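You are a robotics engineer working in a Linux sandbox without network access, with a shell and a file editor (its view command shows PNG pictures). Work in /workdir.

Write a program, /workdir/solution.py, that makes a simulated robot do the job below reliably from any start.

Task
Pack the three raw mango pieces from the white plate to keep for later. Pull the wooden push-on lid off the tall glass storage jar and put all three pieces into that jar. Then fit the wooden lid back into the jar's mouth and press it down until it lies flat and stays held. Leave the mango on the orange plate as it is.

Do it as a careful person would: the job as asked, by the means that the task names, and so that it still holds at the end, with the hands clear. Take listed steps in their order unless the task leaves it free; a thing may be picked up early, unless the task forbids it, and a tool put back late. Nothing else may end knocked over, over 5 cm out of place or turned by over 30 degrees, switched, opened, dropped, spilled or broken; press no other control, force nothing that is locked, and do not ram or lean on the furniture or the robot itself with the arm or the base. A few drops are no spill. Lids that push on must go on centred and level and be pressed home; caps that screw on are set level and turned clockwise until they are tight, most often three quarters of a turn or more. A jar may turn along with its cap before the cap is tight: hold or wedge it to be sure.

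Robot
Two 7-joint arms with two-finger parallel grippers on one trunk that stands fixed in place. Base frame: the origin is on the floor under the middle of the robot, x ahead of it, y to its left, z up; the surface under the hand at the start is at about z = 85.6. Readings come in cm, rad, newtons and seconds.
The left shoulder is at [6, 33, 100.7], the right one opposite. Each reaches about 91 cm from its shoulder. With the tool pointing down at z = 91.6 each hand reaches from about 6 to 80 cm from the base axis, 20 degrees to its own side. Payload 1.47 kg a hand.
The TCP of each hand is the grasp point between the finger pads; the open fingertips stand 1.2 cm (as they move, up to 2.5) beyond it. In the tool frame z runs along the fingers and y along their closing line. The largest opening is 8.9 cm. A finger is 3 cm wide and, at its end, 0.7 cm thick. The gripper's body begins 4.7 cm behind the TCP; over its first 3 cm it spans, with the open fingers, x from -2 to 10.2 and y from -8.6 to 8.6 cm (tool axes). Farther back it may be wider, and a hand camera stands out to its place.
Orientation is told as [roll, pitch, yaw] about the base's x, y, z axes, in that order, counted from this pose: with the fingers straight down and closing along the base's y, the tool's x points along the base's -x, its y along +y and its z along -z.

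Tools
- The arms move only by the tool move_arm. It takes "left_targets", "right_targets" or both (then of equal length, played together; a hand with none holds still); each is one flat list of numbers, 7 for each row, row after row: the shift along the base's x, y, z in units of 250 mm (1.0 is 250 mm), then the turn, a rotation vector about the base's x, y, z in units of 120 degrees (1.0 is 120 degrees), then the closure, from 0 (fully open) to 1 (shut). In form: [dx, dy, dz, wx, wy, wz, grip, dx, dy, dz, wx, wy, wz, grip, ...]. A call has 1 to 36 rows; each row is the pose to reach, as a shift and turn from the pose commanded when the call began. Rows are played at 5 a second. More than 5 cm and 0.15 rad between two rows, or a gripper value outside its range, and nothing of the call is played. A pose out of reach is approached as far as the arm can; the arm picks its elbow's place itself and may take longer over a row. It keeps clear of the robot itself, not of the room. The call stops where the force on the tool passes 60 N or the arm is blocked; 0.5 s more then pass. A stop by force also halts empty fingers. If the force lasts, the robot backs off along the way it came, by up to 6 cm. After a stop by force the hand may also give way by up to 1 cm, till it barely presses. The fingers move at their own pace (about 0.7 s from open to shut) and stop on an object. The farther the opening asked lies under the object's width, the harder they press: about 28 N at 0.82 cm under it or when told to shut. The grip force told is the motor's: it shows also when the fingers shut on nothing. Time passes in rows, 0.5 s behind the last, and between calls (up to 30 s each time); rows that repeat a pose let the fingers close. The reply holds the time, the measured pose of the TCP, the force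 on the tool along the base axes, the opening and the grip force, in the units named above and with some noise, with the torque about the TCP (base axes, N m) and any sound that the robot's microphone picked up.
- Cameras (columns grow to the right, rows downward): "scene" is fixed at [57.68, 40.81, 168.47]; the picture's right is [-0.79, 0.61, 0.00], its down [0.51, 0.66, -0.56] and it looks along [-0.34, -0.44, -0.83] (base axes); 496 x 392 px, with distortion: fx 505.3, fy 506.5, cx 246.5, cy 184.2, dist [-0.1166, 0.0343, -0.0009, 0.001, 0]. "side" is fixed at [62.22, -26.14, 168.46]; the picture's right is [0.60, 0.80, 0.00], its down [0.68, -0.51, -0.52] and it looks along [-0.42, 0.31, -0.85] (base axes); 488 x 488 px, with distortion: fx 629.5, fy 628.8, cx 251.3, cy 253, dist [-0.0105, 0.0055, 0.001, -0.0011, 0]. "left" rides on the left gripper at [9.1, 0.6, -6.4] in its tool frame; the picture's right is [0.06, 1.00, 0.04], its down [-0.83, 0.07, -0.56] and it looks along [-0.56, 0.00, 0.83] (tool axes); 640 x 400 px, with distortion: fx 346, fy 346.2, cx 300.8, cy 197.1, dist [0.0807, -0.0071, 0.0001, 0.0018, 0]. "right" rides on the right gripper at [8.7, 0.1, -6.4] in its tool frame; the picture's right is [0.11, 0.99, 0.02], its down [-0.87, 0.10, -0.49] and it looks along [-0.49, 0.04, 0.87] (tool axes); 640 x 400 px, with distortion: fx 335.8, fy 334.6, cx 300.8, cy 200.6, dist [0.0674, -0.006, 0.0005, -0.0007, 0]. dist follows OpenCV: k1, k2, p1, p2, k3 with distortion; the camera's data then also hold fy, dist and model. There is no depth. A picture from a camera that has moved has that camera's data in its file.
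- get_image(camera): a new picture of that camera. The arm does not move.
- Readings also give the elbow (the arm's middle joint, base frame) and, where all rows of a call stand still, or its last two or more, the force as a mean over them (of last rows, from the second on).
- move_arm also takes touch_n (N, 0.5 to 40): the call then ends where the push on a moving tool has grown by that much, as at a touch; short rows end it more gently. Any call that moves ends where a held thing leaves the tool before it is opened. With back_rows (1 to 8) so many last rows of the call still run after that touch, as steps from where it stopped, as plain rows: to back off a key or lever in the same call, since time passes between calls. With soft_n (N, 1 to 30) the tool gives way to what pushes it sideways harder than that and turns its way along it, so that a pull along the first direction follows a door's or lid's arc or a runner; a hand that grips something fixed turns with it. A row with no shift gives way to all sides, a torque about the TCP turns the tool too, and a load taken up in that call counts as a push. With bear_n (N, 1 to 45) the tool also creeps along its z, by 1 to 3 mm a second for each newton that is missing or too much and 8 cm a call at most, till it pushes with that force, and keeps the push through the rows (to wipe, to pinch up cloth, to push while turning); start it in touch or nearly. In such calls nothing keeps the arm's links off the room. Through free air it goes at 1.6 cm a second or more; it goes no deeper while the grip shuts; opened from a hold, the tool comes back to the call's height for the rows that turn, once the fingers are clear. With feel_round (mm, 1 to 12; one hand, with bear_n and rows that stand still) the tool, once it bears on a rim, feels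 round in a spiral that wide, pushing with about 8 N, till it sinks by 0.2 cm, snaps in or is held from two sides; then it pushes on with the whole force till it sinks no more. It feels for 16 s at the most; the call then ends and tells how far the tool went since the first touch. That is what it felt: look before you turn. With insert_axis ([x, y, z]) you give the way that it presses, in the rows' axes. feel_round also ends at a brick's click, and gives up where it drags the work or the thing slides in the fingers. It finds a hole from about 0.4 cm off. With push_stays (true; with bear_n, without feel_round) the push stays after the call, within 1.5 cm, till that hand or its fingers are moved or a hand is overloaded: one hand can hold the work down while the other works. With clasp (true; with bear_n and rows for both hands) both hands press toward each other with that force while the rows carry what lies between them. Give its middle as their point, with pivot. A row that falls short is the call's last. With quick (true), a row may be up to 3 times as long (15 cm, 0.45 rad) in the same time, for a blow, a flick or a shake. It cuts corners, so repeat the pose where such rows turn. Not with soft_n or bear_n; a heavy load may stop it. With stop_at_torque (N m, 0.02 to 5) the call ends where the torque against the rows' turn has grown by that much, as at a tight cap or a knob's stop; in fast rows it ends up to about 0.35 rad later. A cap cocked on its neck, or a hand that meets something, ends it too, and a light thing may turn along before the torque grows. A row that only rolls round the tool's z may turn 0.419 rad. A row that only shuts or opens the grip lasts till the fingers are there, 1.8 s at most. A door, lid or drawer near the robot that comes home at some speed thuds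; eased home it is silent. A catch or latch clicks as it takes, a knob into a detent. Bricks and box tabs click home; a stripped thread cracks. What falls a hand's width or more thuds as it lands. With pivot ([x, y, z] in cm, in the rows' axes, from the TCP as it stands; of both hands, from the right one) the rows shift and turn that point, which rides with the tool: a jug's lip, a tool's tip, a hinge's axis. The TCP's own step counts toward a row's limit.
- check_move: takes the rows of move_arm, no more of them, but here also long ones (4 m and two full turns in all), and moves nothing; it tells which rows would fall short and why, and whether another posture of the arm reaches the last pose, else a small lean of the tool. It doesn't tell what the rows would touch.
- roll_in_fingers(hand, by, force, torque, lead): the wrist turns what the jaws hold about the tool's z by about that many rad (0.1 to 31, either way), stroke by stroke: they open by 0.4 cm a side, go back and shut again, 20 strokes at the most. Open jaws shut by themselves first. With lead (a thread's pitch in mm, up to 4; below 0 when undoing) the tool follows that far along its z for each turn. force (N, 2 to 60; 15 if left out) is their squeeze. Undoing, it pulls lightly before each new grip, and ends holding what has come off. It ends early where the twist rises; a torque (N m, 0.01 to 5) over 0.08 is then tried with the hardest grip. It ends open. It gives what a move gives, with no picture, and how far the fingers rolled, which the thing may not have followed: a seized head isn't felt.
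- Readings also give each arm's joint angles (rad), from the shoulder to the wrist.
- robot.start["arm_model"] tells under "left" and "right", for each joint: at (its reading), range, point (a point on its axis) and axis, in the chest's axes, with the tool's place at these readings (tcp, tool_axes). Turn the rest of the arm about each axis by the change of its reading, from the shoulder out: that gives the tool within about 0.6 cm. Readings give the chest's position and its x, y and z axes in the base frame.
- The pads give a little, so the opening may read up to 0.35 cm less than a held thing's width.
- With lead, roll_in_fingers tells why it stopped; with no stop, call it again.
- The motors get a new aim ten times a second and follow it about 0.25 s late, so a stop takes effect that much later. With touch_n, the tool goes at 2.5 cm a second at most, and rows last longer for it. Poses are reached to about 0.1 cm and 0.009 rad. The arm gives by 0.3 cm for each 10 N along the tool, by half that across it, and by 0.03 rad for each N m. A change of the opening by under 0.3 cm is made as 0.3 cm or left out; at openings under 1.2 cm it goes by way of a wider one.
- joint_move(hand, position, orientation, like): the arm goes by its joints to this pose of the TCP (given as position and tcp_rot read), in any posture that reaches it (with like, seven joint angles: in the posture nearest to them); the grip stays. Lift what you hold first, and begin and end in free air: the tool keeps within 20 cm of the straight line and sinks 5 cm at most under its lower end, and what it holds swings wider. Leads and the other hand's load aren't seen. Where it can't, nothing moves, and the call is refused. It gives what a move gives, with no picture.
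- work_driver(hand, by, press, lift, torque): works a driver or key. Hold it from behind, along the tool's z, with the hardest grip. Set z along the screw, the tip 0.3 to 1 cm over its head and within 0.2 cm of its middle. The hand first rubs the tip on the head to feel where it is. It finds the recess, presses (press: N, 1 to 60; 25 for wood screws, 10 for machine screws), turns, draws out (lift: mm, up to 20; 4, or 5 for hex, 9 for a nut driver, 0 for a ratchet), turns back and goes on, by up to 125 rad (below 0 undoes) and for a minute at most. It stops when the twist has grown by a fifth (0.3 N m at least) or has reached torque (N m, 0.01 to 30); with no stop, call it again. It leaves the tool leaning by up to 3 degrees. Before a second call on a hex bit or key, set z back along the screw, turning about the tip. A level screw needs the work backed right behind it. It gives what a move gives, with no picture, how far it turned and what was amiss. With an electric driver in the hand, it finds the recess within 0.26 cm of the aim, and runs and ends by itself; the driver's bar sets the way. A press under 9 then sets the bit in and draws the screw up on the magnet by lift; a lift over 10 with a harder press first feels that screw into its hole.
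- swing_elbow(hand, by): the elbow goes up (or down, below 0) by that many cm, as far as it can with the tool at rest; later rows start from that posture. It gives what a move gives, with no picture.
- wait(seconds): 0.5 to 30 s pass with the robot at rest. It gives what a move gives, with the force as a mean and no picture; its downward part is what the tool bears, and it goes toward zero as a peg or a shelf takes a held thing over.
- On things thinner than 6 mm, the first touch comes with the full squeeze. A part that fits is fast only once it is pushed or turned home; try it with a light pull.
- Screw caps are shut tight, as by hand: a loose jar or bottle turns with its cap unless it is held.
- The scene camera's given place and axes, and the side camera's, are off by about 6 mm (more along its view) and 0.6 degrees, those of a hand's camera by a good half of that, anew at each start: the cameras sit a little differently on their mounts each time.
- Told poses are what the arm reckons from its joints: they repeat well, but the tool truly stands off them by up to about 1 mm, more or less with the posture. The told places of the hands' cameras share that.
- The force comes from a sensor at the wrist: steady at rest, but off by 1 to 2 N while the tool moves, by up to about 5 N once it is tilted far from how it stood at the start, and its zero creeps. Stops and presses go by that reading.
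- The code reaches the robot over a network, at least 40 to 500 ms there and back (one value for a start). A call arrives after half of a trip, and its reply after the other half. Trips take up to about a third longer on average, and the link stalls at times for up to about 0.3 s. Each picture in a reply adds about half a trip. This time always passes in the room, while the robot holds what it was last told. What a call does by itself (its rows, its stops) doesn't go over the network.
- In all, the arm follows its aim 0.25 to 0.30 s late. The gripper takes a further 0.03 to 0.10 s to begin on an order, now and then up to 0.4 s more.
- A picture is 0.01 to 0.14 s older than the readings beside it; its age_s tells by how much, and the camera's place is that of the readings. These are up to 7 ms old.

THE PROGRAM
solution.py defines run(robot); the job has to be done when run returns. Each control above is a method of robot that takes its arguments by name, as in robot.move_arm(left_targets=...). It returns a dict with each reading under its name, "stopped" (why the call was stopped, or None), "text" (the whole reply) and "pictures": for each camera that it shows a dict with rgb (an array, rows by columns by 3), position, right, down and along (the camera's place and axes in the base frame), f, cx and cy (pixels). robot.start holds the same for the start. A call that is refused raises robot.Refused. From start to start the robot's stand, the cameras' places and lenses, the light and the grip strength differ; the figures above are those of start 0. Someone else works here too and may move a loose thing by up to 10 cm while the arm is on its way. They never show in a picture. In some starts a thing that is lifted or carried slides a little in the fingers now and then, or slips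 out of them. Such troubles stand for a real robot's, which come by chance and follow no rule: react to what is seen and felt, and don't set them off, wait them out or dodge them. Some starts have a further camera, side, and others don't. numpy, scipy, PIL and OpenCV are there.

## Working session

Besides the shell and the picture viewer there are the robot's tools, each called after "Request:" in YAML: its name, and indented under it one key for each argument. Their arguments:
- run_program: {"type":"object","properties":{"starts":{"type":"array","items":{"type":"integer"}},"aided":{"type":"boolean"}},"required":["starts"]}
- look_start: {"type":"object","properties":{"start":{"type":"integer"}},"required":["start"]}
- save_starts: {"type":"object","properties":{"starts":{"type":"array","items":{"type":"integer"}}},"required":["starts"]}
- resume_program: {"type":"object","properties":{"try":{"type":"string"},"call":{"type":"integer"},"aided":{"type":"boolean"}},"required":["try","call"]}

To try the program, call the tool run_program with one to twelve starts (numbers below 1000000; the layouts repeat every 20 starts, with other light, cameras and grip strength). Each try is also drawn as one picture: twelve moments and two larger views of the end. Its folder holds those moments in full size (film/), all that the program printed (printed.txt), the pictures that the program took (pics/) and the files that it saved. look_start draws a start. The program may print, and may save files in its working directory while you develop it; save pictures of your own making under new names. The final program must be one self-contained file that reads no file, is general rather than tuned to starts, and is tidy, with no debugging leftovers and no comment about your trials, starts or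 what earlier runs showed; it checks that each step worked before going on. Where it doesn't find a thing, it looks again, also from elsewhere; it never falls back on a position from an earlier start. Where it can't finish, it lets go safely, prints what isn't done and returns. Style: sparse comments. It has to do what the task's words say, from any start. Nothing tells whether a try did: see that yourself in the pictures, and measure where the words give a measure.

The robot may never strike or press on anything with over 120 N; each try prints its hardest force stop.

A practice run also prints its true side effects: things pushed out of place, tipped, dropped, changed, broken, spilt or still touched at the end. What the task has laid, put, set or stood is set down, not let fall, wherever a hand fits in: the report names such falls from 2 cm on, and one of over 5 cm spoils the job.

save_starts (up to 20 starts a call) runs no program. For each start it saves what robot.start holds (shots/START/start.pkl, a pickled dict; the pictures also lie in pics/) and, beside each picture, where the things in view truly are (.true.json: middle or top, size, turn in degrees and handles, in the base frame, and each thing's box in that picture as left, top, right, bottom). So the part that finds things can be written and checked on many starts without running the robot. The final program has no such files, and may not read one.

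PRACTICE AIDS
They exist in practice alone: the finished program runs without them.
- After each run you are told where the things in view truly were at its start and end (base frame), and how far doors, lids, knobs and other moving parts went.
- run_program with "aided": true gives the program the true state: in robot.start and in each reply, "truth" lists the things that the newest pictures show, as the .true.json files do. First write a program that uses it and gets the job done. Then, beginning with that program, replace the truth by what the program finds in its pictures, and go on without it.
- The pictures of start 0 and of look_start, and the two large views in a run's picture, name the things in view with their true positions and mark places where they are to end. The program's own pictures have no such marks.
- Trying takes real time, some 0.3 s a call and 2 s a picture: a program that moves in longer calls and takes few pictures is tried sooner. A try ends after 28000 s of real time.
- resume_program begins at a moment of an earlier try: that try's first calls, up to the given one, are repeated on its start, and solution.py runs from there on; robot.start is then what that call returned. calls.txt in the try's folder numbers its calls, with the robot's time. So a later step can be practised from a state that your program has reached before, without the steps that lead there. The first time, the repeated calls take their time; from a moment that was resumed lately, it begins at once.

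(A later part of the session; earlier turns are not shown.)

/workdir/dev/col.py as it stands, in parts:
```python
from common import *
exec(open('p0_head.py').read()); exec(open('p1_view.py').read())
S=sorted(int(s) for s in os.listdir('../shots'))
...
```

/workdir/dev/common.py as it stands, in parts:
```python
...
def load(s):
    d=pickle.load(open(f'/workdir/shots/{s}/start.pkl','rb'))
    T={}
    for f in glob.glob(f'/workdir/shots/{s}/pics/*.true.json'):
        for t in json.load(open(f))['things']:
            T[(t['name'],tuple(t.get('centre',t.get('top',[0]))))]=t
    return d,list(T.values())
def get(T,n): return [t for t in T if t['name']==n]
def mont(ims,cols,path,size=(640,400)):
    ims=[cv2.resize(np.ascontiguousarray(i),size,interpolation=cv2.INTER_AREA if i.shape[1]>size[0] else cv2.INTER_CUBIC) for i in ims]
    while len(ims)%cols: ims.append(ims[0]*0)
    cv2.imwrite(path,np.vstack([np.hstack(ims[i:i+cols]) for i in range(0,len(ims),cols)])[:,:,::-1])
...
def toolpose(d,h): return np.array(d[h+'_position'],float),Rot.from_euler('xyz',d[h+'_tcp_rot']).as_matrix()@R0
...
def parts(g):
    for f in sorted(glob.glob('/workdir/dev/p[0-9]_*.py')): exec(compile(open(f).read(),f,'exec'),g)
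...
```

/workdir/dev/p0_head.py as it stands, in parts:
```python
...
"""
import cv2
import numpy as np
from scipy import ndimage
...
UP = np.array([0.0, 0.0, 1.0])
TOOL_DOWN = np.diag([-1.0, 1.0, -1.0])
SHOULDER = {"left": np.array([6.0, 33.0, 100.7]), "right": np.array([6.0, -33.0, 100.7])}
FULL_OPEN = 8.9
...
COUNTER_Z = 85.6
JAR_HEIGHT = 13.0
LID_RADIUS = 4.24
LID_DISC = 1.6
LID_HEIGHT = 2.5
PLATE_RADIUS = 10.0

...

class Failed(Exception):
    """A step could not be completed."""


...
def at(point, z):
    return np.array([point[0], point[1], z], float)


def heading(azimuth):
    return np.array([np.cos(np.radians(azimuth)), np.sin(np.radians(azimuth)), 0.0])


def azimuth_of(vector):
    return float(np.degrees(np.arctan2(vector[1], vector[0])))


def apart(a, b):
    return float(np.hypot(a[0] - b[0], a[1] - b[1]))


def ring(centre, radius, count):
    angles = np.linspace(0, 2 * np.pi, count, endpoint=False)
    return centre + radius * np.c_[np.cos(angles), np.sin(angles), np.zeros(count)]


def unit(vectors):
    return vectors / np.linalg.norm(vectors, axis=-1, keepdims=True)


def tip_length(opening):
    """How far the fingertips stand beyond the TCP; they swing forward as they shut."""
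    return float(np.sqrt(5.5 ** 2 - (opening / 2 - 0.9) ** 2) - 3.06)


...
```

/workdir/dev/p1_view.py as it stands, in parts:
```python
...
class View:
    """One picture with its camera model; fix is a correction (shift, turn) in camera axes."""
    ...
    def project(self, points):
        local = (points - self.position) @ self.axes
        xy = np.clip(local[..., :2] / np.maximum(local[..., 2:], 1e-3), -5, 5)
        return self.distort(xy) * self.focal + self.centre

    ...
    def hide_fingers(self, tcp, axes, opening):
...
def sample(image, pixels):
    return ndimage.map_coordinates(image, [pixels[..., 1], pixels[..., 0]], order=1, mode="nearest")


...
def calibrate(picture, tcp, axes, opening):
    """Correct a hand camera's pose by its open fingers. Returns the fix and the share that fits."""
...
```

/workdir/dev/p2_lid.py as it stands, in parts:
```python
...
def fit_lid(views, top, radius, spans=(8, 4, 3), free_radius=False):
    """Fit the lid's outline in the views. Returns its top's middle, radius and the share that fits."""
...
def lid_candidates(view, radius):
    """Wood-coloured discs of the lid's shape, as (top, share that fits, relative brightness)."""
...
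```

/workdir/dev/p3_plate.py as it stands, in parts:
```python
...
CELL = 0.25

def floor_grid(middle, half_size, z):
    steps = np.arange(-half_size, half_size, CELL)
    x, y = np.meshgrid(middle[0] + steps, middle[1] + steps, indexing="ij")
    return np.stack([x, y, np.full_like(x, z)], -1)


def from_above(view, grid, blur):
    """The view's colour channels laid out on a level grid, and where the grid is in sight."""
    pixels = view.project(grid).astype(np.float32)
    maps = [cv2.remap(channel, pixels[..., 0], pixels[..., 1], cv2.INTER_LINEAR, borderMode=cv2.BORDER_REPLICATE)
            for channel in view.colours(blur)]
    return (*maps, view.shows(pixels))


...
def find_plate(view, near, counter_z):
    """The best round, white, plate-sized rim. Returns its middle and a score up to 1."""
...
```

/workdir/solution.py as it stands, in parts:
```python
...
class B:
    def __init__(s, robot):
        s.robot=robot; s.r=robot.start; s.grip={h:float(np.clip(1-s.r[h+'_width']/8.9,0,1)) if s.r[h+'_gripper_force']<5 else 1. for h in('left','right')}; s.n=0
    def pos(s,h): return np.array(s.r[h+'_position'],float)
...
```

View /tmp/a.png

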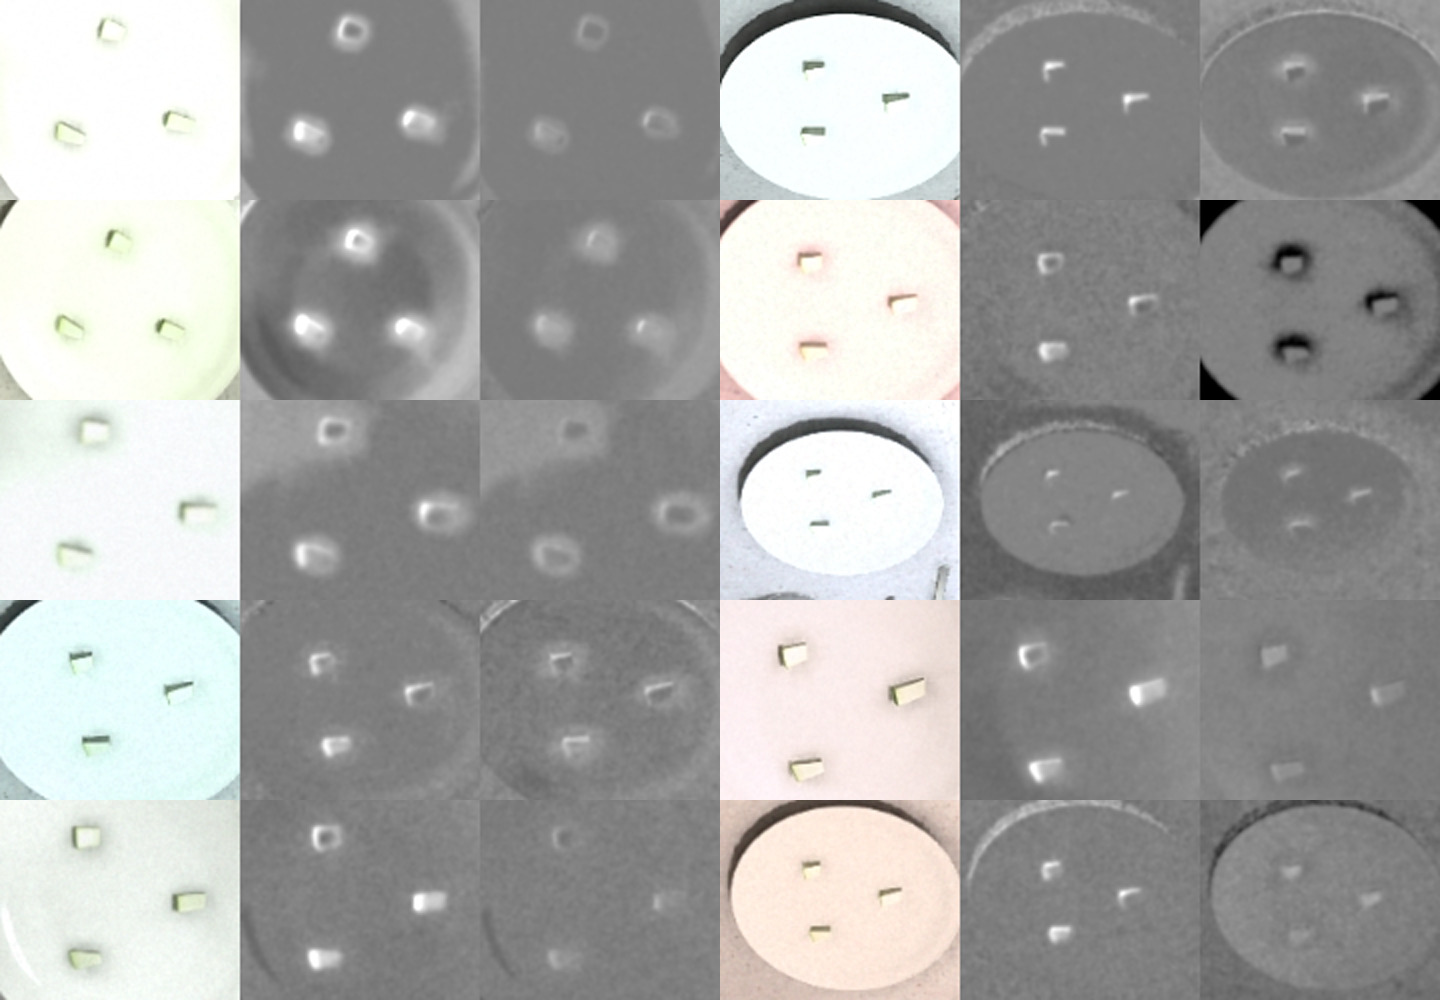

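```bash
cd /workdir/dev; sed -i 's/def floor_grid(middle, half_size, z):/def floor_grid(middle, half_size, z, cell=CELL):/; s/steps = np.arange(-half_size, half_size, CELL)/steps = np.arange(-half_size, half_size, cell)/' p3_plate.py
cat >> p3_plate.py <<'E'

def round_kernel(size):
    return cv2.getStructuringElement(cv2.MORPH_ELLIPSE, (size, size))


def free_counter(views, plate):
    """A grid round the plate and each point's distance from all that isn't bare counter."""
    grid = floor_grid(plate, 45, plate[2])
    from_plate = np.linalg.norm(grid - plate, axis=2)
    bare = np.zeros(from_plate.shape, bool)
    for view in views:
        bright, red, yellow, seen = from_above(view, grid, 1.0)
        smooth = np.log(cv2.medianBlur(bright.astype(np.uint8), 5) + 10.0)
        edges = np.hypot(*np.gradient(smooth)) > 0.045
        bare |= seen & ~edges & (abs(red) < 0.18) & (abs(yellow) < 0.2) & (bright > 0.42 * np.median(view.rgb))
    bare &= from_plate > PLATE_RADIUS + 0.5
    clearance = CELL * cv2.distanceTransform(np.pad(bare, 1).astype(np.uint8), cv2.DIST_L2, 5)[1:-1, 1:-1]
    regions, _ = ndimage.label(clearance > 1.2)
    beside_plate = np.isin(regions, regions[(from_plate < PLATE_RADIUS + 3) & (regions > 0)])
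    return grid, clearance * beside_plate


def find_pieces(view, near, counter_z):
    """Lone pale green blobs of a mango piece's size on a grey or white ground."""
    cell = 0.1
    grid = floor_grid(near, 24, counter_z + 1.1, cell)
    bright, red, yellow, seen = from_above(view, grid, 1.3)
    seen &= bright > 40
    coloured = seen & ((abs(red) > 0.2) | (yellow > 0.3) & (red > 0.09))
    levels = np.where(seen, np.clip(100 + 400 * yellow, 0, 255), 100).astype(np.uint8)
    tint = cv2.GaussianBlur((levels - cv2.medianBlur(levels, 51).astype(np.float32)) / 400, (0, 0), 0.8) * seen

    orange = cv2.morphologyEx((seen & (red > 0.42)).astype(np.uint8), cv2.MORPH_OPEN, round_kernel(5))
    from_orange = cell * cv2.distanceTransform(1 - orange, cv2.DIST_L2, 5)
    mask = cv2.morphologyEx((tint > 0.03).astype(np.uint8), cv2.MORPH_OPEN, round_kernel(3))
    blobs, _ = ndimage.label(cv2.morphologyEx(mask, cv2.MORPH_CLOSE, round_kernel(7)))
    directions = ring(np.zeros(3), 1, 72)[:36]
    pieces = []
    for label, box in enumerate(ndimage.find_objects(blobs), 1):
        own = blobs[box] == label
        strength = np.percentile(tint[box][own], 90)
        own &= tint[box] > 0.3 * strength
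        if strength < 0.055 or not 0.4 < own.sum() * cell ** 2 < 9 or from_orange[box].min() < 2.5:
            continue
        around = ring(at(np.argwhere(own).mean(0) + [box[0].start, box[1].start], 0), 2.2 / cell, 36)[:, 1::-1]
        if sample(coloured * 1.0, around).mean() > 0.3 or sample(seen * 1.0, around).mean() < 0.55:
            continue
        if np.median(red[box][own]) > 0.08:
            continue
        spans = grid[box][own] @ directions.T
        middle = at((spans.max(0) + spans.min(0)) @ directions / len(directions), grid[0, 0, 2])
        # Seen at a slant, the piece's height stretches its outline.
        sight = middle - view.position
        widths = np.ptp(spans, axis=0) - 0.9 * abs(directions @ sight / sight[2])
        if widths.max() < 4.6:
            across = (widths * np.roll(widths, 18) + widths).argmin()
            pieces.append(Piece(middle, azimuth_of(directions[across]) + 90, widths[across], strength))
    return pieces

E
python3 - <<'E'
s=open('p0_head.py').read()
s=s.replace('import cv2\n','from collections import namedtuple\n\nimport cv2\n',1)
s=s.replace('\n\nclass Failed','\nPiece = namedtuple("Piece", "middle lengthwise width strength")\n\n\nclass Failed',1)
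open('p0_head.py','w').write(s)
E
cat > tpc.py <<'E'
from common import *
parts(globals())
FX=pickle.load(open('fx.pkl','rb')); o=[]; ims=[]
for s in S:
    d,T=load(s); j=get(T,'glass storage jar')[0]; z=j['foot_top_z'][0]
    pcs=[t for t in get(T,'raw mango piece') if t['centre'][1]<j['centre'][1]-10]; true=np.mean([t['centre'] for t in pcs],0); vs=[]
    for h in('left','right'):
        v=View(d['pictures'][h],FX[s,h]); v.hide_fingers(*toolpose(d,h),8.89); t0=time.time(); vs.append(v)
    P=find_pieces(v,true,z); dt=time.time()-t0
    for t in pcs:
        m=[p for p in P if apart(p.middle,t['centre'])<1.5]
        if len(m)!=1: print(s,'miss',len(m),v.project(np.array(t['centre'])))
        else: o.append([*(m[0].middle-t['centre'])[:2],(m[0].lengthwise-t['yaw']+90)%180-90,m[0].width,m[0].strength,dt])
    for p in P:
        if min(apart(p.middle,t['centre']) for t in pcs)>1.5: print(s,'false',p.middle-true,round(p.strength,3),round(p.width,1))
    if s in(0,1,3,7,8,15,16,35):
        c,q=find_plate(v,j['centre'],z); g,cl=free_counter(vs,c); uv=v.project(g).astype(np.float32); im=cv2.remap(v.rgb,uv[...,0],uv[...,1],1)
        im[cl>0]*=[.8,1,.8]; im[cl>6.5]*=[.6,1,.6]; ims.append(im.astype(np.uint8)[::-1,::-1])
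print(np.percentile(o,[0,10,50,90,100],axis=0))
for n in(22,28,34,33):
    r,s=pickle.load(open(glob.glob(f'../runs/003_start0/p{n:02d}_*')[0],'rb')); h,p=list(r['pictures'].items())[0]; ims.append(p['rgb'][30:270,160:400] if h=='right' else p['rgb'][:,100:500])
mont(ims,4,'/tmp/a.png',(360,360))
E
python3 tpc.py
```

```text
0 false [20.14 -9.48 -0.17] 0.082 1.0
0 false [20.87 -1.34 -0.17] 0.061 0.8
1 false [15.56  6.89 -0.13] 0.069 0.8
1 false [21.76  7.54 -0.13] 0.056 1.7
2 false [14.76 11.   -0.07] 0.056 0.7
3 false [17.15  1.45 -0.13] 0.072 0.8
4 false [19.55  5.94 -0.13] 0.139 2.6
4 false [22.8  13.39 -0.13] 0.065 1.6
5 false [20.43 -7.8  -0.1 ] 0.062 0.9
5 false [22.41 13.44 -0.1 ] 0.074 1.6
6 false [ 16.5  -23.2   -0.13] 0.074 1.3
6 false [23.1   6.51 -0.13] 0.062 1.3
6 false [23.85 -4.25 -0.13] 0.064 -0.5
7 miss 0 [266.27 121.93]
8 miss 0 [294.55  -1.71]
8 false [16.9   9.71 -0.07] 0.072 1.2
8 false [21.43 10.07 -0.07] 0.087 1.1
10 false [18.64  9.79 -0.17] 0.055 0.8
11 false [ 14.63 -23.66  -0.13] 0.072 0.4
11 false [22.44 10.94 -0.13] 0.095 2.4
17 false [ 13.06 -23.28  -0.13] 0.059 1.0
17 false [19.42 -7.5  -0.13] 0.093 1.0
17 false [20.88 10.13 -0.13] 0.09 3.2
18 false [ 17.67 -21.97  -0.13] 0.064 1.5
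18 false [21.82 -7.62 -0.13] 0.064 1.7
20 false [ 17.79 -23.5   -0.17] 0.056 1.0
20 false [20.31  2.51 -0.17] 0.085 0.6
55 false [-2.01 21.92 -0.17] 0.055 1.1
55 false [ 3.52 22.11 -0.17] 0.057 0.7
55 false [ 17.89 -11.17  -0.17] 0.059 1.6
75 miss 0 [354.16 267.92]
75 miss 0 [318.94 283.18]
75 miss 0 [317.74 254.89]
133 miss 0 [333.27  80.44]
133 false [-6.68  9.42 -0.07] 0.058 2.4
133 false [23.87 -7.65 -0.07] 0.063 -0.5
1015 miss 0 [316.3  265.31]
1015 miss 0 [284.91 279.83]
1015 miss 0 [282.14 254.46]
2001 false [16.06  6.69 -0.13] 0.06 0.7
2001 false [ 19.6  -21.73  -0.13] 0.056 0.2
4013 false [23.84 -7.05 -0.07] 0.152 -0.2
5011 false [ 14.63 -23.55  -0.13] 0.055 0.6
5011 false [20.23 -9.34 -0.13] 0.083 1.0
5011 false [22.54 12.21 -0.13] 0.076 1.7
6008 false [16.05  9.73 -0.07] 0.07 1.4
6008 false [19.17 -1.67 -0.07] 0.063 0.7
6008 false [20.14 -9.33 -0.07] 0.069 0.9
7007 miss 0 [324.94 113.9 ]
7007 miss 0 [278.76  98.89]
8002 miss 0 [306.59  50.67]
8002 false [ 13.34 -23.49  -0.07] 0.063 1.1
8002 false [14.78 11.47 -0.07] 0.061 0.8
8002 false [16.69  2.83 -0.07] 0.071 0.7
9014 false [22.95  1.27 -0.1 ] 0.074 1.5
11003 false [12.55 10.2  -0.13] 0.056 1.0
11003 false [18.94 -3.65 -0.13] 0.076 0.7
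[[ -0.86  -0.83 -86.     0.38   0.06   0.05]
 [ -0.32  -0.45 -11.     0.84   0.07   0.05]
 [  0.03  -0.26   7.     1.25   0.1    0.05]
 [  0.23  -0.11  34.     1.67   0.14   0.06]
 [  0.66   0.12  64.     2.52   0.18   0.09]]
```

View /tmp/a.png

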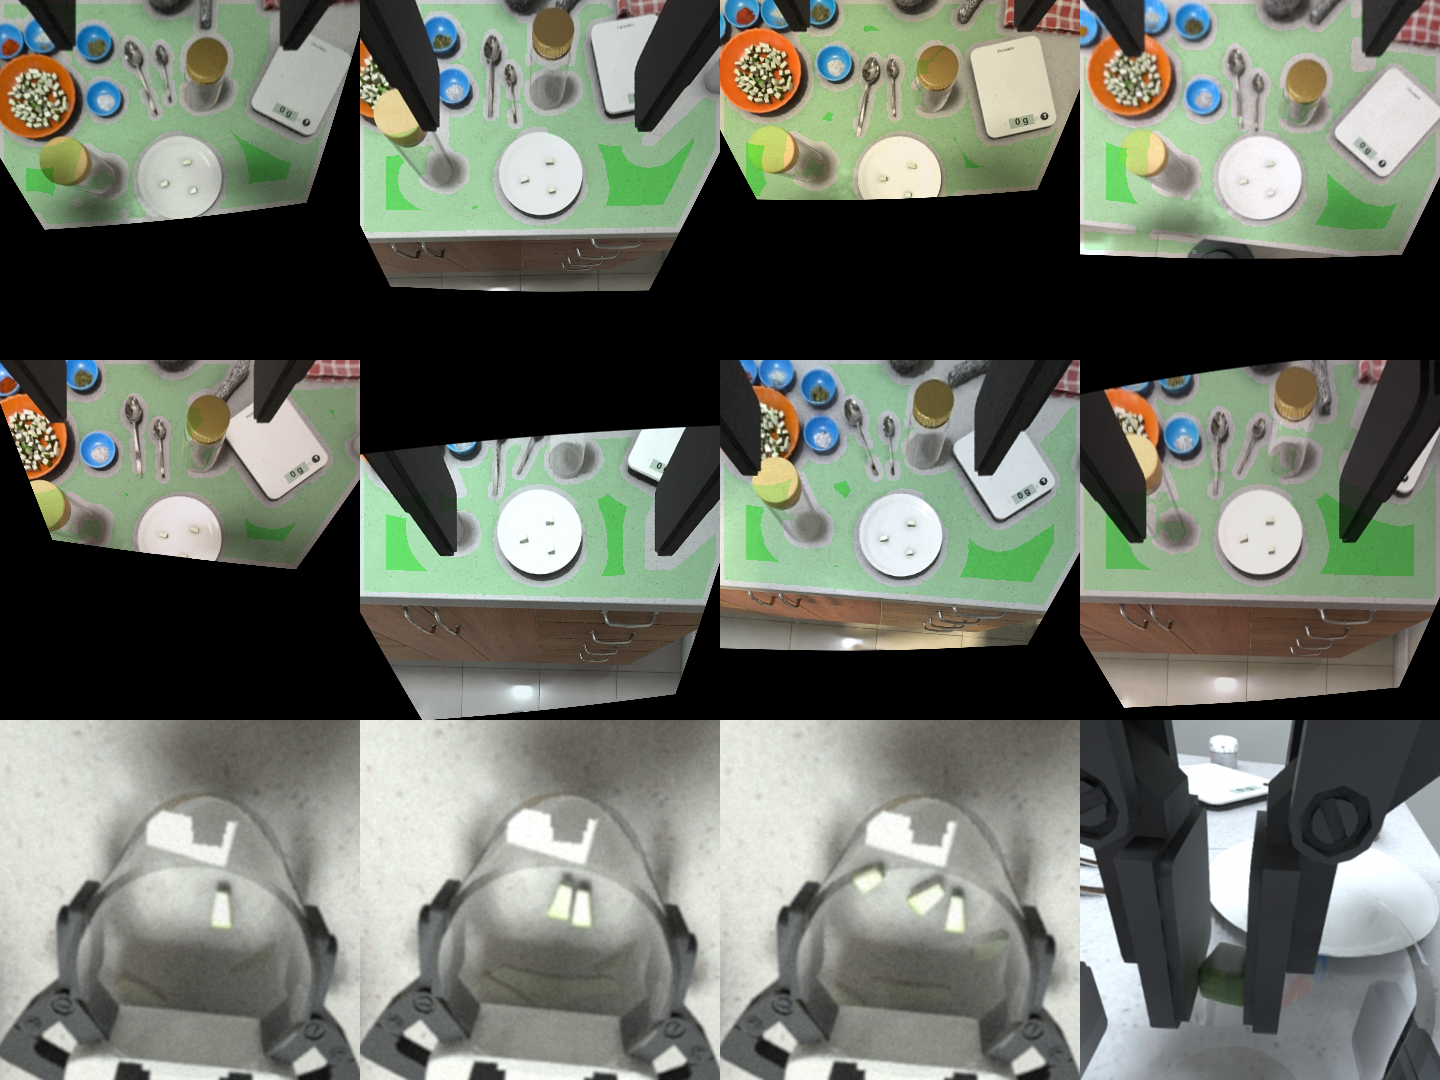

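```bash
cd /workdir/dev; sed -i '/calibrate.dbg/d' p1_view.py
cat > p4_hand.py <<'E'

# ---------------------------------------------------------------- the hands

UPRIGHT = np.zeros(3)


def tool_axes(yaw, lean=UPRIGHT):
    """Fingers down and turned by yaw, then swung toward the level vector lean by its length."""
    swing = Rotation.from_rotvec(np.radians(np.cross(lean, UP)))
    return (swing * Rotation.from_euler("z", yaw, degrees=True)).as_matrix() @ TOOL_DOWN


def outward(position):
    return unit(at(position - SHOULDER["right"], 0))


def reachable(position, lean=0.0):
    """Whether the right hand gets there with its fingers leaning outward by that much."""
    sin, cos = np.sin(np.radians(lean)), np.cos(np.radians(lean))
    offset = position - SHOULDER["right"]
    out = np.linalg.norm(offset[..., :2], axis=-1) - 24.7 * sin - 7.6 * cos
    return np.hypot(out, offset[..., 2] + 24.7 * cos - 7.6 * sin) < 64


def least_lean(position):
    return outward(position) * next((lean for lean in range(0, 60, 3) if reachable(position, lean)), 60)


class Hand:
    def __init__(self, robot, side, readings):
        self.robot, self.side, self.readings = robot, side, readings
        self.closure = 0.0
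        self.camera_fix = np.zeros(6)
        self.lens = self.gaze = None

    def read(self, name):
        return np.array(self.readings[f"{self.side}_{name}"], float)

    @property
    def position(self):
        return self.read("position")

    @property
    def axes(self):
        return Rotation.from_euler("xyz", self.read("tcp_rot")).as_matrix() @ TOOL_DOWN

    @property
    def opening(self):
        return float(self.read("width"))

    @property
    def force(self):
        return self.read("contact_force")

    def holds(self, least, most):
        return least < self.opening < most and self.read("gripper_force") > 3

    def attitude(self):
        """Yaw, within the wrist's own range of turn, and lean."""
        fingers = self.axes[:, 2]
        lean = heading(azimuth_of(fingers)) * np.degrees(np.arctan2(np.hypot(*fingers[:2]), -fingers[2]))
        upright = Rotation.from_rotvec(np.radians(np.cross(UP, lean))).apply(self.axes[:, 0])
        lowest = -335 if self.side == "right" else -25
        return (azimuth_of(-upright) - lowest) % 360 + lowest, lean

    def send(self, rows, **options):
        targets = [float(value) for row in rows for value in (*row, self.closure)]
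        reply = self.robot.move_arm(**{f"{self.side}_targets": targets}, **options)
        self.readings.update(reply)
        for line in reply["text"].splitlines():
            if line.startswith("heard"):
                self.readings["sounds"] += line
        return reply["stopped"] is None

    def move(self, position, yaw=None, lean=None, step=4.5, **options):
        """Go in a straight line. Returns False if the move was stopped."""
        start = self.position
        yaw_now, lean_now = self.attitude()
        if lean is None:
            lean = lean_now if yaw is None else UPRIGHT
        if yaw is None:
            yaw = yaw_now
        turn = abs(yaw - yaw_now) + np.linalg.norm(lean - lean_now)
        count = int(max(np.linalg.norm(position - start) / step, turn / 8)) + 1
        path = [(start + s * (position - start),
                 tool_axes(yaw_now + s * (yaw - yaw_now), lean_now + s * (lean - lean_now)))
                for s in np.linspace(0, 1, count + 1)]
        # No single call turns by more than half a turn.
        batch = 21 if turn > 170 else 36
        for first in range(0, count, batch):
            origin, axes = path[first]
            rows = [np.r_[(p - origin) / 25, Rotation.from_matrix(r @ axes.T).as_rotvec(degrees=True) / 120]
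                    for p, r in path[first + 1:first + 1 + batch]]
            if not self.send(rows, **options):
                return False
        return True

    def shift(self, offset, **options):
        return self.move(self.position + offset, **options)

    def rise_to(self, z):
        if self.position[2] < z - 0.3:
            self.move(at(self.position, z))

    def set_opening(self, opening):
        self.closure = float(np.clip(1 - opening / FULL_OPEN, 0, 1))
        self.send(np.zeros((2, 6)))

    def picture(self):
        return self.robot.get_image(camera=self.side)["pictures"][self.side]

    def look(self, picture=None):
        view = View(picture or self.picture(), self.camera_fix)
        view.hide_fingers(self.position, self.axes, self.opening)
        return view

    def calibrate_camera(self):
        """Returns the view that served."""
        picture = self.robot.start["pictures"].get(self.side)
        if self.opening < FULL_OPEN - 0.2:
            self.set_opening(FULL_OPEN)
            picture = None
        best = -1
        for retry in range(3):
            if retry:
                self.shift(np.array([-4.0, 3.0 if self.side == "left" else -3.0, 0.0]))
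            if retry or picture is None:
                picture = self.picture()
            fix, share = calibrate(picture, self.position, self.axes, self.opening)
            if share > best:
                self.camera_fix, best = fix, share
            if best > 0.75:
                break
        view = self.look(picture)
        self.lens, self.gaze = (view.position - self.position) @ self.axes, view.axes[:, 2] @ self.axes
        return view

E
cat > p5_job.py <<'E'

# ---------------------------------------------------------------- the job

class Packing:
    def __init__(self, robot):
        self.robot = robot
        self.readings = dict(robot.start, sounds="")
        self.left = Hand(robot, "left", self.readings)
        self.right = Hand(robot, "right", self.readings)
        self.jar = None  # middle of the lid's top with the jar shut
        self.first_place = None
        self.radius = LID_RADIUS
        self.counter_z = COUNTER_Z
        self.approach = -70.0  # azimuth in which the left hand points at the jar
        self.plate = None
        self.lid = None  # middle of the lid's top while it lies aside
        self.seat = None  # right TCP as it grips the lid on the shut jar
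        self.packed = 0
        self.shut = False

    @property
    def jar_yaw(self):
        """Turns the right hand's camera away from the left hand."""
        return self.approach - 180

    @property
    def travel_z(self):
        """The right fingertips, and what they hold, clear the open jar."""
        return self.jar[2] + 3

    def do(self):
        views = [hand.calibrate_camera() for hand in (self.left, self.right)]
        self.locate_jar(views)
        self.plate = max((find_plate(view, self.jar, self.counter_z) for view in views), key=lambda p: p[1])[0]
        self.hold_jar()
        self.bring_jar_in_reach()
        self.open_jar()
        self.fill_jar()
        self.close_jar()
        self.withdraw()

    # ------------------------------------------------------------ looking

    def view_of(self, target, yaw, distance):
        """Aim the right camera at the target and take a picture."""
        hand = self.right
        for angle in range(0, 61, 3):
            lean = angle * outward(target)
            position = target - tool_axes(yaw, lean) @ (hand.lens + distance * hand.gaze)
            position[2] = max(position[2], self.counter_z + JAR_HEIGHT + 4)
            if reachable(position, angle):
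                break
        hand.move(position, yaw, lean)
        return hand.look()

    def locate_jar(self, views):
        """The storage jar's lid is paler and stands higher than the pickle jar's."""
        spots = [(45, 5), (62, 5), (42, -12), (42, 20), (62, -12)]
        while True:
            found = [(min(top[2] - self.counter_z - JAR_HEIGHT, 1) + 6 * share + 6 * paleness, top)
                     for view in views for top, share, paleness in lid_candidates(view, self.radius)
                     if -2.2 < top[2] - self.counter_z - JAR_HEIGHT < 4]
            if found:
                self.jar = max(found, key=lambda f: f[0])[1]
                return
            if not spots:
                raise Failed("the storage jar was not found")
            self.left.rise_to(self.counter_z + 28)
            self.left.move(at((36, 32), self.left.position[2]))
            self.right.rise_to(self.counter_z + 22)
            views = [self.view_of(at(spots.pop(0), self.counter_z + JAR_HEIGHT), self.jar_yaw, 36)]

    def track_lid(self, views, guess, height_range=(-1.5, 1.5)):
        """The lid's top in these views, even if it has been moved; None if it isn't seen."""
        measure = len(views) > 1

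        def guesses():
            yield guess
            for view in views:
                yield from (top for top, _, _ in sorted(lid_candidates(view, self.radius), key=lambda c: -c[2]))

        for start in guesses():
            top, radius, share = fit_lid(views, start, self.radius, (14, 6, 3, 3), free_radius=measure)
            if share > 0.65 and height_range[0] < top[2] - guess[2] < height_range[1]:
                if abs(radius - self.radius) > 0.06:
                    self.radius = radius
                return top
        return None

    def survey(self, distance=30):
        """Look at the white plate, following it if it has been moved."""
        for turn, farther in ((0, 0), (25, 10), (-25, 18)):
            view = self.view_of(self.plate, self.jar_yaw + turn, distance + farther)
            plate, score = find_plate(view, self.plate, self.counter_z)
            if score > 0.5:
                moved, self.plate = apart(plate, self.plate), plate
                return self.view_of(plate, self.jar_yaw, distance) if moved > 3 or farther else view
        raise Failed("the white plate was not found")

    # ------------------------------------------------------------ the jar

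    def choose_approach(self):
        """From the left, with the wrist well clear of its own shoulder."""
        for self.approach in range(-65, -96, -2):
            if apart(self.jar - 34 * heading(self.approach), SHOULDER["left"]) > 27:
                break

    def beside_jar(self, gap, **options):
        along = heading(self.approach)
        return self.left.move(self.jar - gap * along - 5.5 * UP, self.approach + 180, 90 * along, **options)

    def jar_stayed(self, views, tolerance):
        top = self.track_lid(views, self.jar, (-2.5, 2.5))
        if top is None:
            return False
        moved, self.jar = apart(top, self.jar), top
        self.counter_z = top[2] - JAR_HEIGHT * self.radius / LID_RADIUS
        return moved < tolerance

    def hold_jar(self):
        for _ in range(6):
            if self.try_holding_jar():
                self.first_place = self.jar.copy()
                return
            self.release_jar()
            self.right.shift(12 * heading(self.approach))
            self.left.rise_to(self.counter_z + 22)
            self.locate_jar([self.view_of(self.jar, self.jar_yaw, 38)])
        raise Failed("the jar could not be held")

    def try_holding_jar(self):
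        left, right = self.left, self.right
        self.choose_approach()
        along = heading(self.approach)
        if left.axes[2, 2] < -0.7:
            left.move(self.jar - 18 * along + 16 * UP, self.approach + 180)
        left.move(self.jar - 11 * along + 9 * UP, self.approach + 180, 90 * along)
        if abs(right.attitude()[0] - self.jar_yaw) > 60:
            right.move(at(self.jar + [-4, -22, 0], self.jar[2] + 14).clip(None, [50, 0, 200]), self.jar_yaw)
        if not self.jar_stayed([self.view_of(self.jar, self.jar_yaw, 25)], 2.5):
            return False
        if not self.beside_jar(10, step=2, touch_n=10):
            return False
        if not self.jar_stayed([left.look(), right.look()], 2.5):
            return False
        if not self.beside_jar(6, step=1, touch_n=6):
            return False
        top = self.track_lid([right.look()], self.jar)
        if top is None or apart(top, self.jar) > 0.6 or not self.beside_jar(0.25, step=0.5, touch_n=6):
            return False
        left.set_opening(0)
        return left.holds(2 * self.radius - 0.7, FULL_OPEN)

    def release_jar(self):
        left = self.left
        if left.closure > 0:
            left.set_opening(FULL_OPEN)
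        gap = apart(left.position, self.jar)
        if gap < 9 and left.position[2] < self.jar[2] + 4:
            left.shift((gap - 10) * heading(self.approach), step=1.5)

    def slide_jar(self, target):
        """Slide the held jar over the counter."""
        left = self.left
        before = left.position
        arrived = left.shift(at(target - self.jar, 0.05), step=0.5, touch_n=8)
        self.jar = self.jar + at(left.position - before, 0)
        if not left.holds(2 * self.radius - 0.7, FULL_OPEN):
            raise Failed("the jar slipped from the hand")
        return arrived

    def bring_jar_in_reach(self):
        hover = self.jar[2] + LID_HOVER
        if reachable(at(self.jar, hover)):
            return
        views = [self.right.look(), self.survey()]
        grid, clearance = free_counter(views, self.plate)
        way = np.linalg.norm((grid - self.jar)[..., :2], axis=2)
        usable = reachable(grid + (hover - self.plate[2]) * UP) & (way < 22)
        usable &= np.linalg.norm(grid - self.plate, axis=2) > PLATE_RADIUS + 7
        score = np.where(usable, 4 * np.minimum(clearance, 5.5) - way, -np.inf)
        best = np.unravel_index(score.argmax(), score.shape)
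        if not usable[best] or clearance[best] < 3:
            raise Failed("the jar is out of reach and there is no room to draw it closer")
        self.slide_jar(grid[best])

    # ------------------------------------------------------------ the lid

    def holds_lid(self):
        return self.right.holds(2 * self.radius - 0.8, FULL_OPEN)

    def grip_lid(self, guess, yaw, height_range=(-1.5, 1.5)):
        """Centre the open hand over the lid by sight and grip it. Returns its top, or None."""
        hand = self.right
        top, nudge = guess, np.zeros(3)
        hand.closure = 0.0
        for _ in range(7):
            hover = top + LID_HOVER * UP
            if apart(hand.position, hover) > 2:
                above = at(hover, max(hover[2], min(hand.position[2], self.travel_z + 3)))
                hand.move(above, yaw, least_lean(above))
            hand.move(hover, yaw, least_lean(hover))
            seen = self.track_lid([hand.look()], top, height_range)
            if seen is None:
                return None
            moved, top = np.linalg.norm(seen - top), seen
            if moved > 0.8:
                continue
            hand.move(top + nudge + 1.7 * UP, yaw)
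            hand.move(top + nudge - 0.15 * UP, yaw, step=0.3, touch_n=4)
            if hand.position[2] > top[2] + 0.3:
                # A fingertip has landed on the lid; the torque tells which.
                across = hand.axes[:, 1]
                nudge = nudge + 0.15 * across * np.sign(np.cross(UP, hand.read("moment")) @ across)
                continue
            hand.set_opening(0)
            if self.holds_lid():
                return top
            hand.set_opening(FULL_OPEN)
        return None

    def parking_spot(self):
        """Bare counter beside the plate, with room for the hand."""
        views = [self.survey()]
        for side in (-90, -130):
            views.append(self.view_of(self.plate + 17 * heading(side), self.jar_yaw, 34))
            grid, clearance = free_counter(views, self.plate)
            from_jar = (grid - self.jar)[..., :2]
            usable = reachable(grid + 9 * UP) & (from_jar @ heading(self.approach)[:2] > 14) & (clearance > 6)
            usable &= np.linalg.norm((grid - SHOULDER["right"])[..., :2], axis=2) > 24
            if usable.any():
                score = np.where(usable, 12 * np.minimum(clearance, 8) - np.linalg.norm(from_jar, axis=2), -np.inf)
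                return grid[np.unravel_index(score.argmax(), score.shape)]
        raise Failed("there is no room to lay the lid down")

    def open_jar(self):
        hand = self.right
        spot = self.parking_spot()
        top = self.grip_lid(self.jar, self.jar_yaw)
        if top is None:
            raise Failed("the lid could not be gripped")
        self.seat = hand.position
        self.jar = at(self.seat, top[2])
        self.lid_in_hand = self.held_lid_offset()
        hand.shift(3.5 * UP, step=0.4)
        hand.move(at(spot, self.travel_z), self.jar_yaw, least_lean(at(spot, self.travel_z)))
        hand.move(spot + (LID_HEIGHT + 2.5) * UP, self.jar_yaw)
        hand.move(spot + (LID_HEIGHT - 1.5) * UP, self.jar_yaw, step=0.3, touch_n=3)
        self.lid = hand.position + 0.15 * UP
        self.counter_z = self.plate[2] = self.lid[2] - LID_HEIGHT
        hand.set_opening(FULL_OPEN)
        hand.rise_to(self.lid[2] + 6)

    def held_lid_offset(self):
        hand = self.right
        top, _, share = fit_lid([hand.look()], hand.position + 0.15 * UP, self.radius, (20, 10, 4, 3))
        return top - hand.position, share

    def close_jar(self):
        hand = self.right
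        top = self.grip_lid(self.lid, self.jar_yaw)
        if top is None:
            raise Failed("the lid could not be gripped")
        hand.move(at(top, self.travel_z), self.jar_yaw, least_lean(at(top, self.travel_z)))
        hand.move(at(self.seat, self.travel_z), self.jar_yaw)
        hand.move(self.seat + 1.4 * UP, self.jar_yaw)
        self.held_lid_offset()
        self.readings["sounds"] = ""
        hand.move(self.seat - 0.8 * UP, self.jar_yaw, step=0.15, touch_n=12)
        hand.set_opening(FULL_OPEN)
        hand.move(self.jar + LID_HOVER * UP, self.jar_yaw)
        self.track_lid([hand.look()], self.jar)
        hand.set_opening(3)
        hand.move(self.jar, self.jar_yaw, step=0.2, touch_n=25)
        hand.move(self.jar + LID_HOVER * UP, self.jar_yaw)

    # ------------------------------------------------------------ the pieces

    def pieces_in(self, view, near):
        return [piece for piece in find_pieces(view, near, self.counter_z)
                if apart(piece.middle, self.jar) > self.radius + 0.3]

    def fill_jar(self):
        for _ in range(10):
            if self.packed == 3:
                return
            pieces = self.pieces_in(self.survey(), self.plate)
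            pieces = [piece for piece in pieces if apart(piece.middle, self.plate) < PLATE_RADIUS - 1]
            if not pieces:
                return
            if self.pick_piece(max(pieces, key=lambda piece: piece.strength)) and self.put_piece_in():
                self.packed += 1

    def piece_yaw(self, piece):
        return (piece.lengthwise - self.jar_yaw + 75) % 180 - 75 + self.jar_yaw

    def pick_piece(self, piece):
        hand = self.right
        hand.closure = 1 - 3.8 / FULL_OPEN
        for _ in range(3):
            yaw = self.piece_yaw(piece)
            above = at(piece.middle, self.counter_z + 12)
            hand.move(above, yaw, least_lean(above))
            hand.move(at(piece.middle, self.counter_z + 7.5), yaw)
            near = [p for p in self.pieces_in(hand.look(), piece.middle) if apart(p.middle, piece.middle) < 3]
            if not near:
                break
            before, piece = piece, min(near, key=lambda p: apart(p.middle, piece.middle))
            if apart(piece.middle, before.middle) > 1.5:
                continue
            yaw = self.piece_yaw(piece)
            tip = tip_length(hand.opening)
            hand.move(at(piece.middle, self.counter_z + tip + 3), yaw)
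            hand.move(at(piece.middle, self.counter_z + tip - 0.6), yaw, step=0.3, touch_n=2.5)
            hand.shift(0.4 * UP)
            for opening in np.arange(1.85, 0.4, -0.35):
                hand.set_opening(opening)
                if hand.read("gripper_force") > 5:
                    break
            hand.rise_to(self.counter_z + 12)
            return hand.holds(0.55, 3)
        hand.rise_to(self.counter_z + 12)
        return False

    def put_piece_in(self):
        hand = self.right
        gate = at(self.jar + 10 * heading(self.approach), self.travel_z)
        hand.move(gate, self.jar_yaw, least_lean(gate))
        hand.move(at(self.jar, self.travel_z), self.jar_yaw)
        if not hand.holds(0.55, 3):
            return False
        rim = self.jar[2] - LID_DISC
        if not hand.move(at(self.jar, rim - 2.7), self.jar_yaw, step=0.5, touch_n=3):
            hand.shift(0.5 * UP)
        hand.set_opening(hand.opening + 0.45)
        hand.move(at(self.jar, self.travel_z + 1), self.jar_yaw, step=2.5)
        hand.look()
        hand.move(gate + UP, self.jar_yaw, least_lean(gate))
        return True

    def withdraw(self):
        self.right.shift(16 * heading(self.approach - 40) + 4 * UP)
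        if apart(self.jar, self.first_place) > 2:
            self.slide_jar(self.first_place)
        self.release_jar()
        self.track_lid([self.left.look()], self.jar)
        self.left.rise_to(self.counter_z + 22)


def run(robot):
    job = Packing(robot)
    job.do()
E
sed -i 's/^PLATE_RADIUS = 10.0/PLATE_RADIUS = 10.0\n\nLID_HOVER = 4.5/' p0_head.py
cat > debug.py <<'E'


# ---- development logging
import pickle as _pk, sys as _sys
np.set_printoptions(suppress=True, precision=2, linewidth=200, legacy='1.25')
def _fmt(x):
    if isinstance(x,(float,np.floating)): return f'{x:.2f}'
    if isinstance(x,(tuple,list)): return '('+' '.join(_fmt(i) for i in x)+')'
    return 'view' if isinstance(x,View) else str(x)
def _who():
    f=_sys._getframe(2); n=[]
    while f:
        if isinstance(f.f_locals.get('self'),Packing) and f.f_code.co_name!='do': n.append(f.f_code.co_name)
        f=f.f_back
    return '<'.join(n[:2])
class _Log:
    def __init__(s,r): s.r=r; s.start=r.start; s.Refused=r.Refused; s.n=0; s.last=r.start; s.known={}
    def __getattr__(s,n):
        def f(**k):
            s.n+=1; r=getattr(s.r,n)(**k); print(f'{s.n} {n} {k}'); return r
        return f
    def truth(s,r):
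        T=r.get('truth') or []
        jar=[t for t in s.start.get('truth',[]) if t['name']=='glass storage jar']
        for t in T:
            if t['name'] in('glass storage jar','lid','side plate') or t['name']=='raw mango piece' and jar and (t['centre'][1]<jar[0]['centre'][1]-4 or t['centre'][0]<jar[0]['centre'][0]+5):
                k=s.known.setdefault(t['name'],[])
                if not any(np.linalg.norm(np.subtract(t['centre'],c))<.25 for c in (k if 'mango' in t['name'] else k[-1:])) or t['name']=='lid':
                    k.append(t['centre']); print('      TRUE',t['name'],t['centre'],'top',t['foot_top_z'][1],'yaw',t['yaw'],'tilt',t['tilt'])
    def move_arm(s,**k):
        s.n+=1; r=s.last=s.r.move_arm(**k); h='left' if 'left_targets' in k else 'right'
        extra=[l for l in r['text'].split('\n') if not l.startswith(('left_','right_','chest','t:','stopped','left joints','right joints'))]
        st=(r['stopped'] or '').replace('the force on the tool changed by as much as was asked','TOUCH').split('; the commanded')[0]
        print(f"{s.n} {r['t']} {_who()} {h[0].upper()}",r[h+'_position'],np.degrees(r[h+'_tcp_rot']).round().astype(int),'F',r[h+'_contact_force'],'w',r[h+'_width'],r[h+'_gripper_force'],*(['j',r[h+'_joint angles']] if h=='left' else []),st,*extra)
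        return r
    def get_image(s,camera):
        s.n+=1; r=s.r.get_image(camera=camera); w=_who(); print(f'{s.n} pic {camera} {w}'); s.truth(r)
        p=dict(r['pictures'][camera]); p.pop('rgb'); j=_job[0]
        _pk.dump(dict(pic=p,cam=camera,who=w,truth=r.get('truth'),read={k:v for k,v in s.last.items() if k not in('pictures','truth')},fix=getattr(j,camera).camera_fix if camera in('left','right') else np.zeros(6),cz=j.counter_z,jar=j.jar,plate=j.plate,png=cv2.imencode('.png',np.asarray(r['pictures'][camera]['rgb']))[1]),open(f'c{s.n:03d}.pkl','wb'))
        return r
def _spy(owner,name):
    f=owner[name] if isinstance(owner,dict) else getattr(owner,name,None)
    if f is None: return
    def g(*a,**k):
        r=f(*a,**k); print('    ->',name,_fmt(r)); return r
    owner.__setitem__(name,g) if isinstance(owner,dict) else setattr(owner,name,g)
for _n in ['calibrate','find_plate']: _spy(globals(),_n)
for _n in ['track_lid','pieces_in','parking_spot','held_lid_offset','grip_lid','pick_piece','put_piece_in','try_holding_jar','lid_is_home','press_lid','pieces_in_jar']: _spy(Packing,_n)
_job=[None]; _init=Packing.__init__
def _i(self,robot): _job[0]=self; _init(self,robot)
Packing.__init__=_i
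_run=run
def run(robot):
    l=_Log(robot); l.truth(robot.start); _run(l); print('\n'*0+' '*0)
E
cat > build.sh <<'E'
#!/bin/bash
cd /workdir/dev; cat p[0-9]_*.py > ../solution.py
[ "$1" = dbg ] && cat debug.py >> ../solution.py
[ -n "$2" ] && cat $2 >> ../solution.py
python3 -c "import ast;ast.parse(open('/workdir/solution.py').read())"; wc -l ../solution.py
E
python3 - <<'E'
s=open('debug.py').read()
s=s.replace("def _fmt(x):","""_print=print; _logf=[None]
def print(*a):
    if _logf[0] is None: _logf[0]=open('log.txt','w')
    _print(*a,file=_logf[0],flush=True)
    if _sys._getframe(1).f_code.co_name in('run','report'): _print(*a)
def _fmt(x):""",1).replace("; print('\\n'*0+' '*0)","").replace("    l=_Log(robot)","    _logf[0]=None; l=_Log(robot)")
open('debug.py','w').write(s)
E
chmod +x build.sh; ./build.sh dbg
```

```text
960 ../solution.py
```

Request:
run_program:
  starts: [11,15]
  aided: true

```text
start 11: the program ran to its end; ended at 175 s after 112 calls; force stops 0; side effects: none; picture: runs/005_start11/film.png
truly, at the start (base frame, cm): glass storage jar middle [35.0, 11.7, 91.2], turned -69.0 degrees; raw mango piece middle [33.7, -8.8, 86.8], turned -76.0 degrees; raw mango piece middle [38.3, -15.0, 86.7], turned -76.0 degrees; raw mango piece middle [31.3, -15.6, 86.7], turned -76.0 degrees; lid middle [35.0, 11.7, 97.2], turned -69.0 degrees; raw mango piece middle [50.3, 22.5, 87.3], turned 92.0 degrees; raw mango piece middle [51.5, 20.5, 87.3], turned 108.0 degrees; raw mango piece middle [49.5, 21.5, 86.6], turned -73.0 degrees; raw mango piece middle [52.3, 18.5, 87.2], turned -153.0 degrees; raw mango piece middle [50.9, 18.9, 86.5], turned -123.0 degrees; raw mango piece middle [49.3, 23.5, 86.6], turned 112.0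 degrees; raw mango piece middle [50.6, 21.9, 86.4], turned -69.0 degrees; raw mango piece middle [51.5, 24.1, 87.1], turned -18.0 degrees; raw mango piece middle [50.7, 23.3, 86.5], turned 177.0 degrees; raw mango piece middle [53.0, 22.6, 87.3], turned 5.0 degrees; raw mango piece middle [51.7, 20.8, 86.4], turned -126.0 degrees
truly, at the end (base frame, cm): glass storage jar middle [35.0, 11.7, 91.2], turned -69.0 degrees; raw mango piece middle [36.8, 11.0, 86.5], turned -71.0 degrees; raw mango piece middle [35.1, 10.8, 86.6], turned -109.0 degrees; raw mango piece middle [32.5, 13.9, 86.6], turned 39.0 degrees; lid middle [35.0, 11.7, 97.2], turned -70.0 degrees; side plate middle [34.9, -12.7, 86.5], turned -76.0 degrees; raw mango piece middle [50.3, 22.5, 87.3], turned 92.0 degrees; raw mango piece middle [49.3, 23.5, 86.6], turned 112.0 degrees; raw mango piece middle [49.5, 21.5, 86.6], turned -73.0 degrees; raw mango piece middle [49.7, 25.5, 86.5], turned 62.0 degrees; raw mango piece middle [51.5, 20.5, 87.3], turned 108.0 degrees; raw mango piece middle [50.6, 21.9, 86.4], turned -69.0 degrees; raw mango piece middle [50.7, 23.3, 86.5], turned 177.0 degrees; raw mango piece middle [51.5, 24.1, 87.1], turned -18.0 degrees; raw mango piece middle [50.9, 18.9, 86.5], turned -123.0 degrees; raw mango piece middle [51.0, 25.3, 86.5], turned 124.0 degrees
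truly, parts that move: kitchen scale tare button slides from 0 (shut) to 2 (open) mm: -0 at the start, -0 to -0 on the way, -0 at the end

start 15: the program ran to its end; ended at 198 s after 116 calls; force stops 0; side effects: none; picture: runs/005_start15/film.png
truly, at the start (base frame, cm): glass storage jar middle [69.9, 6.4, 92.3], turned -79.0 degrees; raw mango piece middle [66.8, -12.3, 88.0], turned -79.0 degrees; raw mango piece middle [71.1, -18.7, 87.8], turned -79.0 degrees; raw mango piece middle [64.0, -19.0, 87.8], turned -79.0 degrees; lid middle [69.9, 6.4, 98.3], turned -79.0 degrees
truly, at the end (base frame, cm): glass storage jar middle [69.8, 6.6, 92.3], turned -79.0 degrees; raw mango piece middle [71.2, 3.5, 87.8], turned -161.0 degrees; raw mango piece middle [69.1, 8.6, 87.6], turned 2.0 degrees; raw mango piece middle [67.3, 8.6, 87.9], turned 10.0 degrees; lid middle [69.8, 6.6, 98.3], turned -76.0 degrees; side plate middle [67.6, -16.3, 87.6], turned -79.0 degrees; raw mango piece middle [85.3, 17.2, 88.5], turned 90.0 degrees; raw mango piece middle [84.4, 18.2, 87.7], turned 109.0 degrees; raw mango piece middle [84.4, 16.2, 87.7], turned -76.0 degrees; raw mango piece middle [84.8, 20.2, 87.6], turned 59.0 degrees; raw mango piece middle [86.4, 15.1, 88.4], turned 106.0 degrees; raw mango piece middle [85.5, 16.6, 87.5], turned -72.0 degrees; raw mango piece middle [85.8, 13.6, 87.7], turned -126.0 degrees; raw mango piece middle [85.7, 18.0, 87.6], turned 174.0 degrees; raw mango piece middle [86.6, 18.7, 88.3], turned -21.0 degrees; raw mango piece middle [87.1, 13.1, 88.3], turned -156.0 degrees
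truly, parts that move: kitchen scale tare button slides from 0 (shut) to 2 (open) mm: -0 at the start, -0 to -0 on the way, -0 at the end
```

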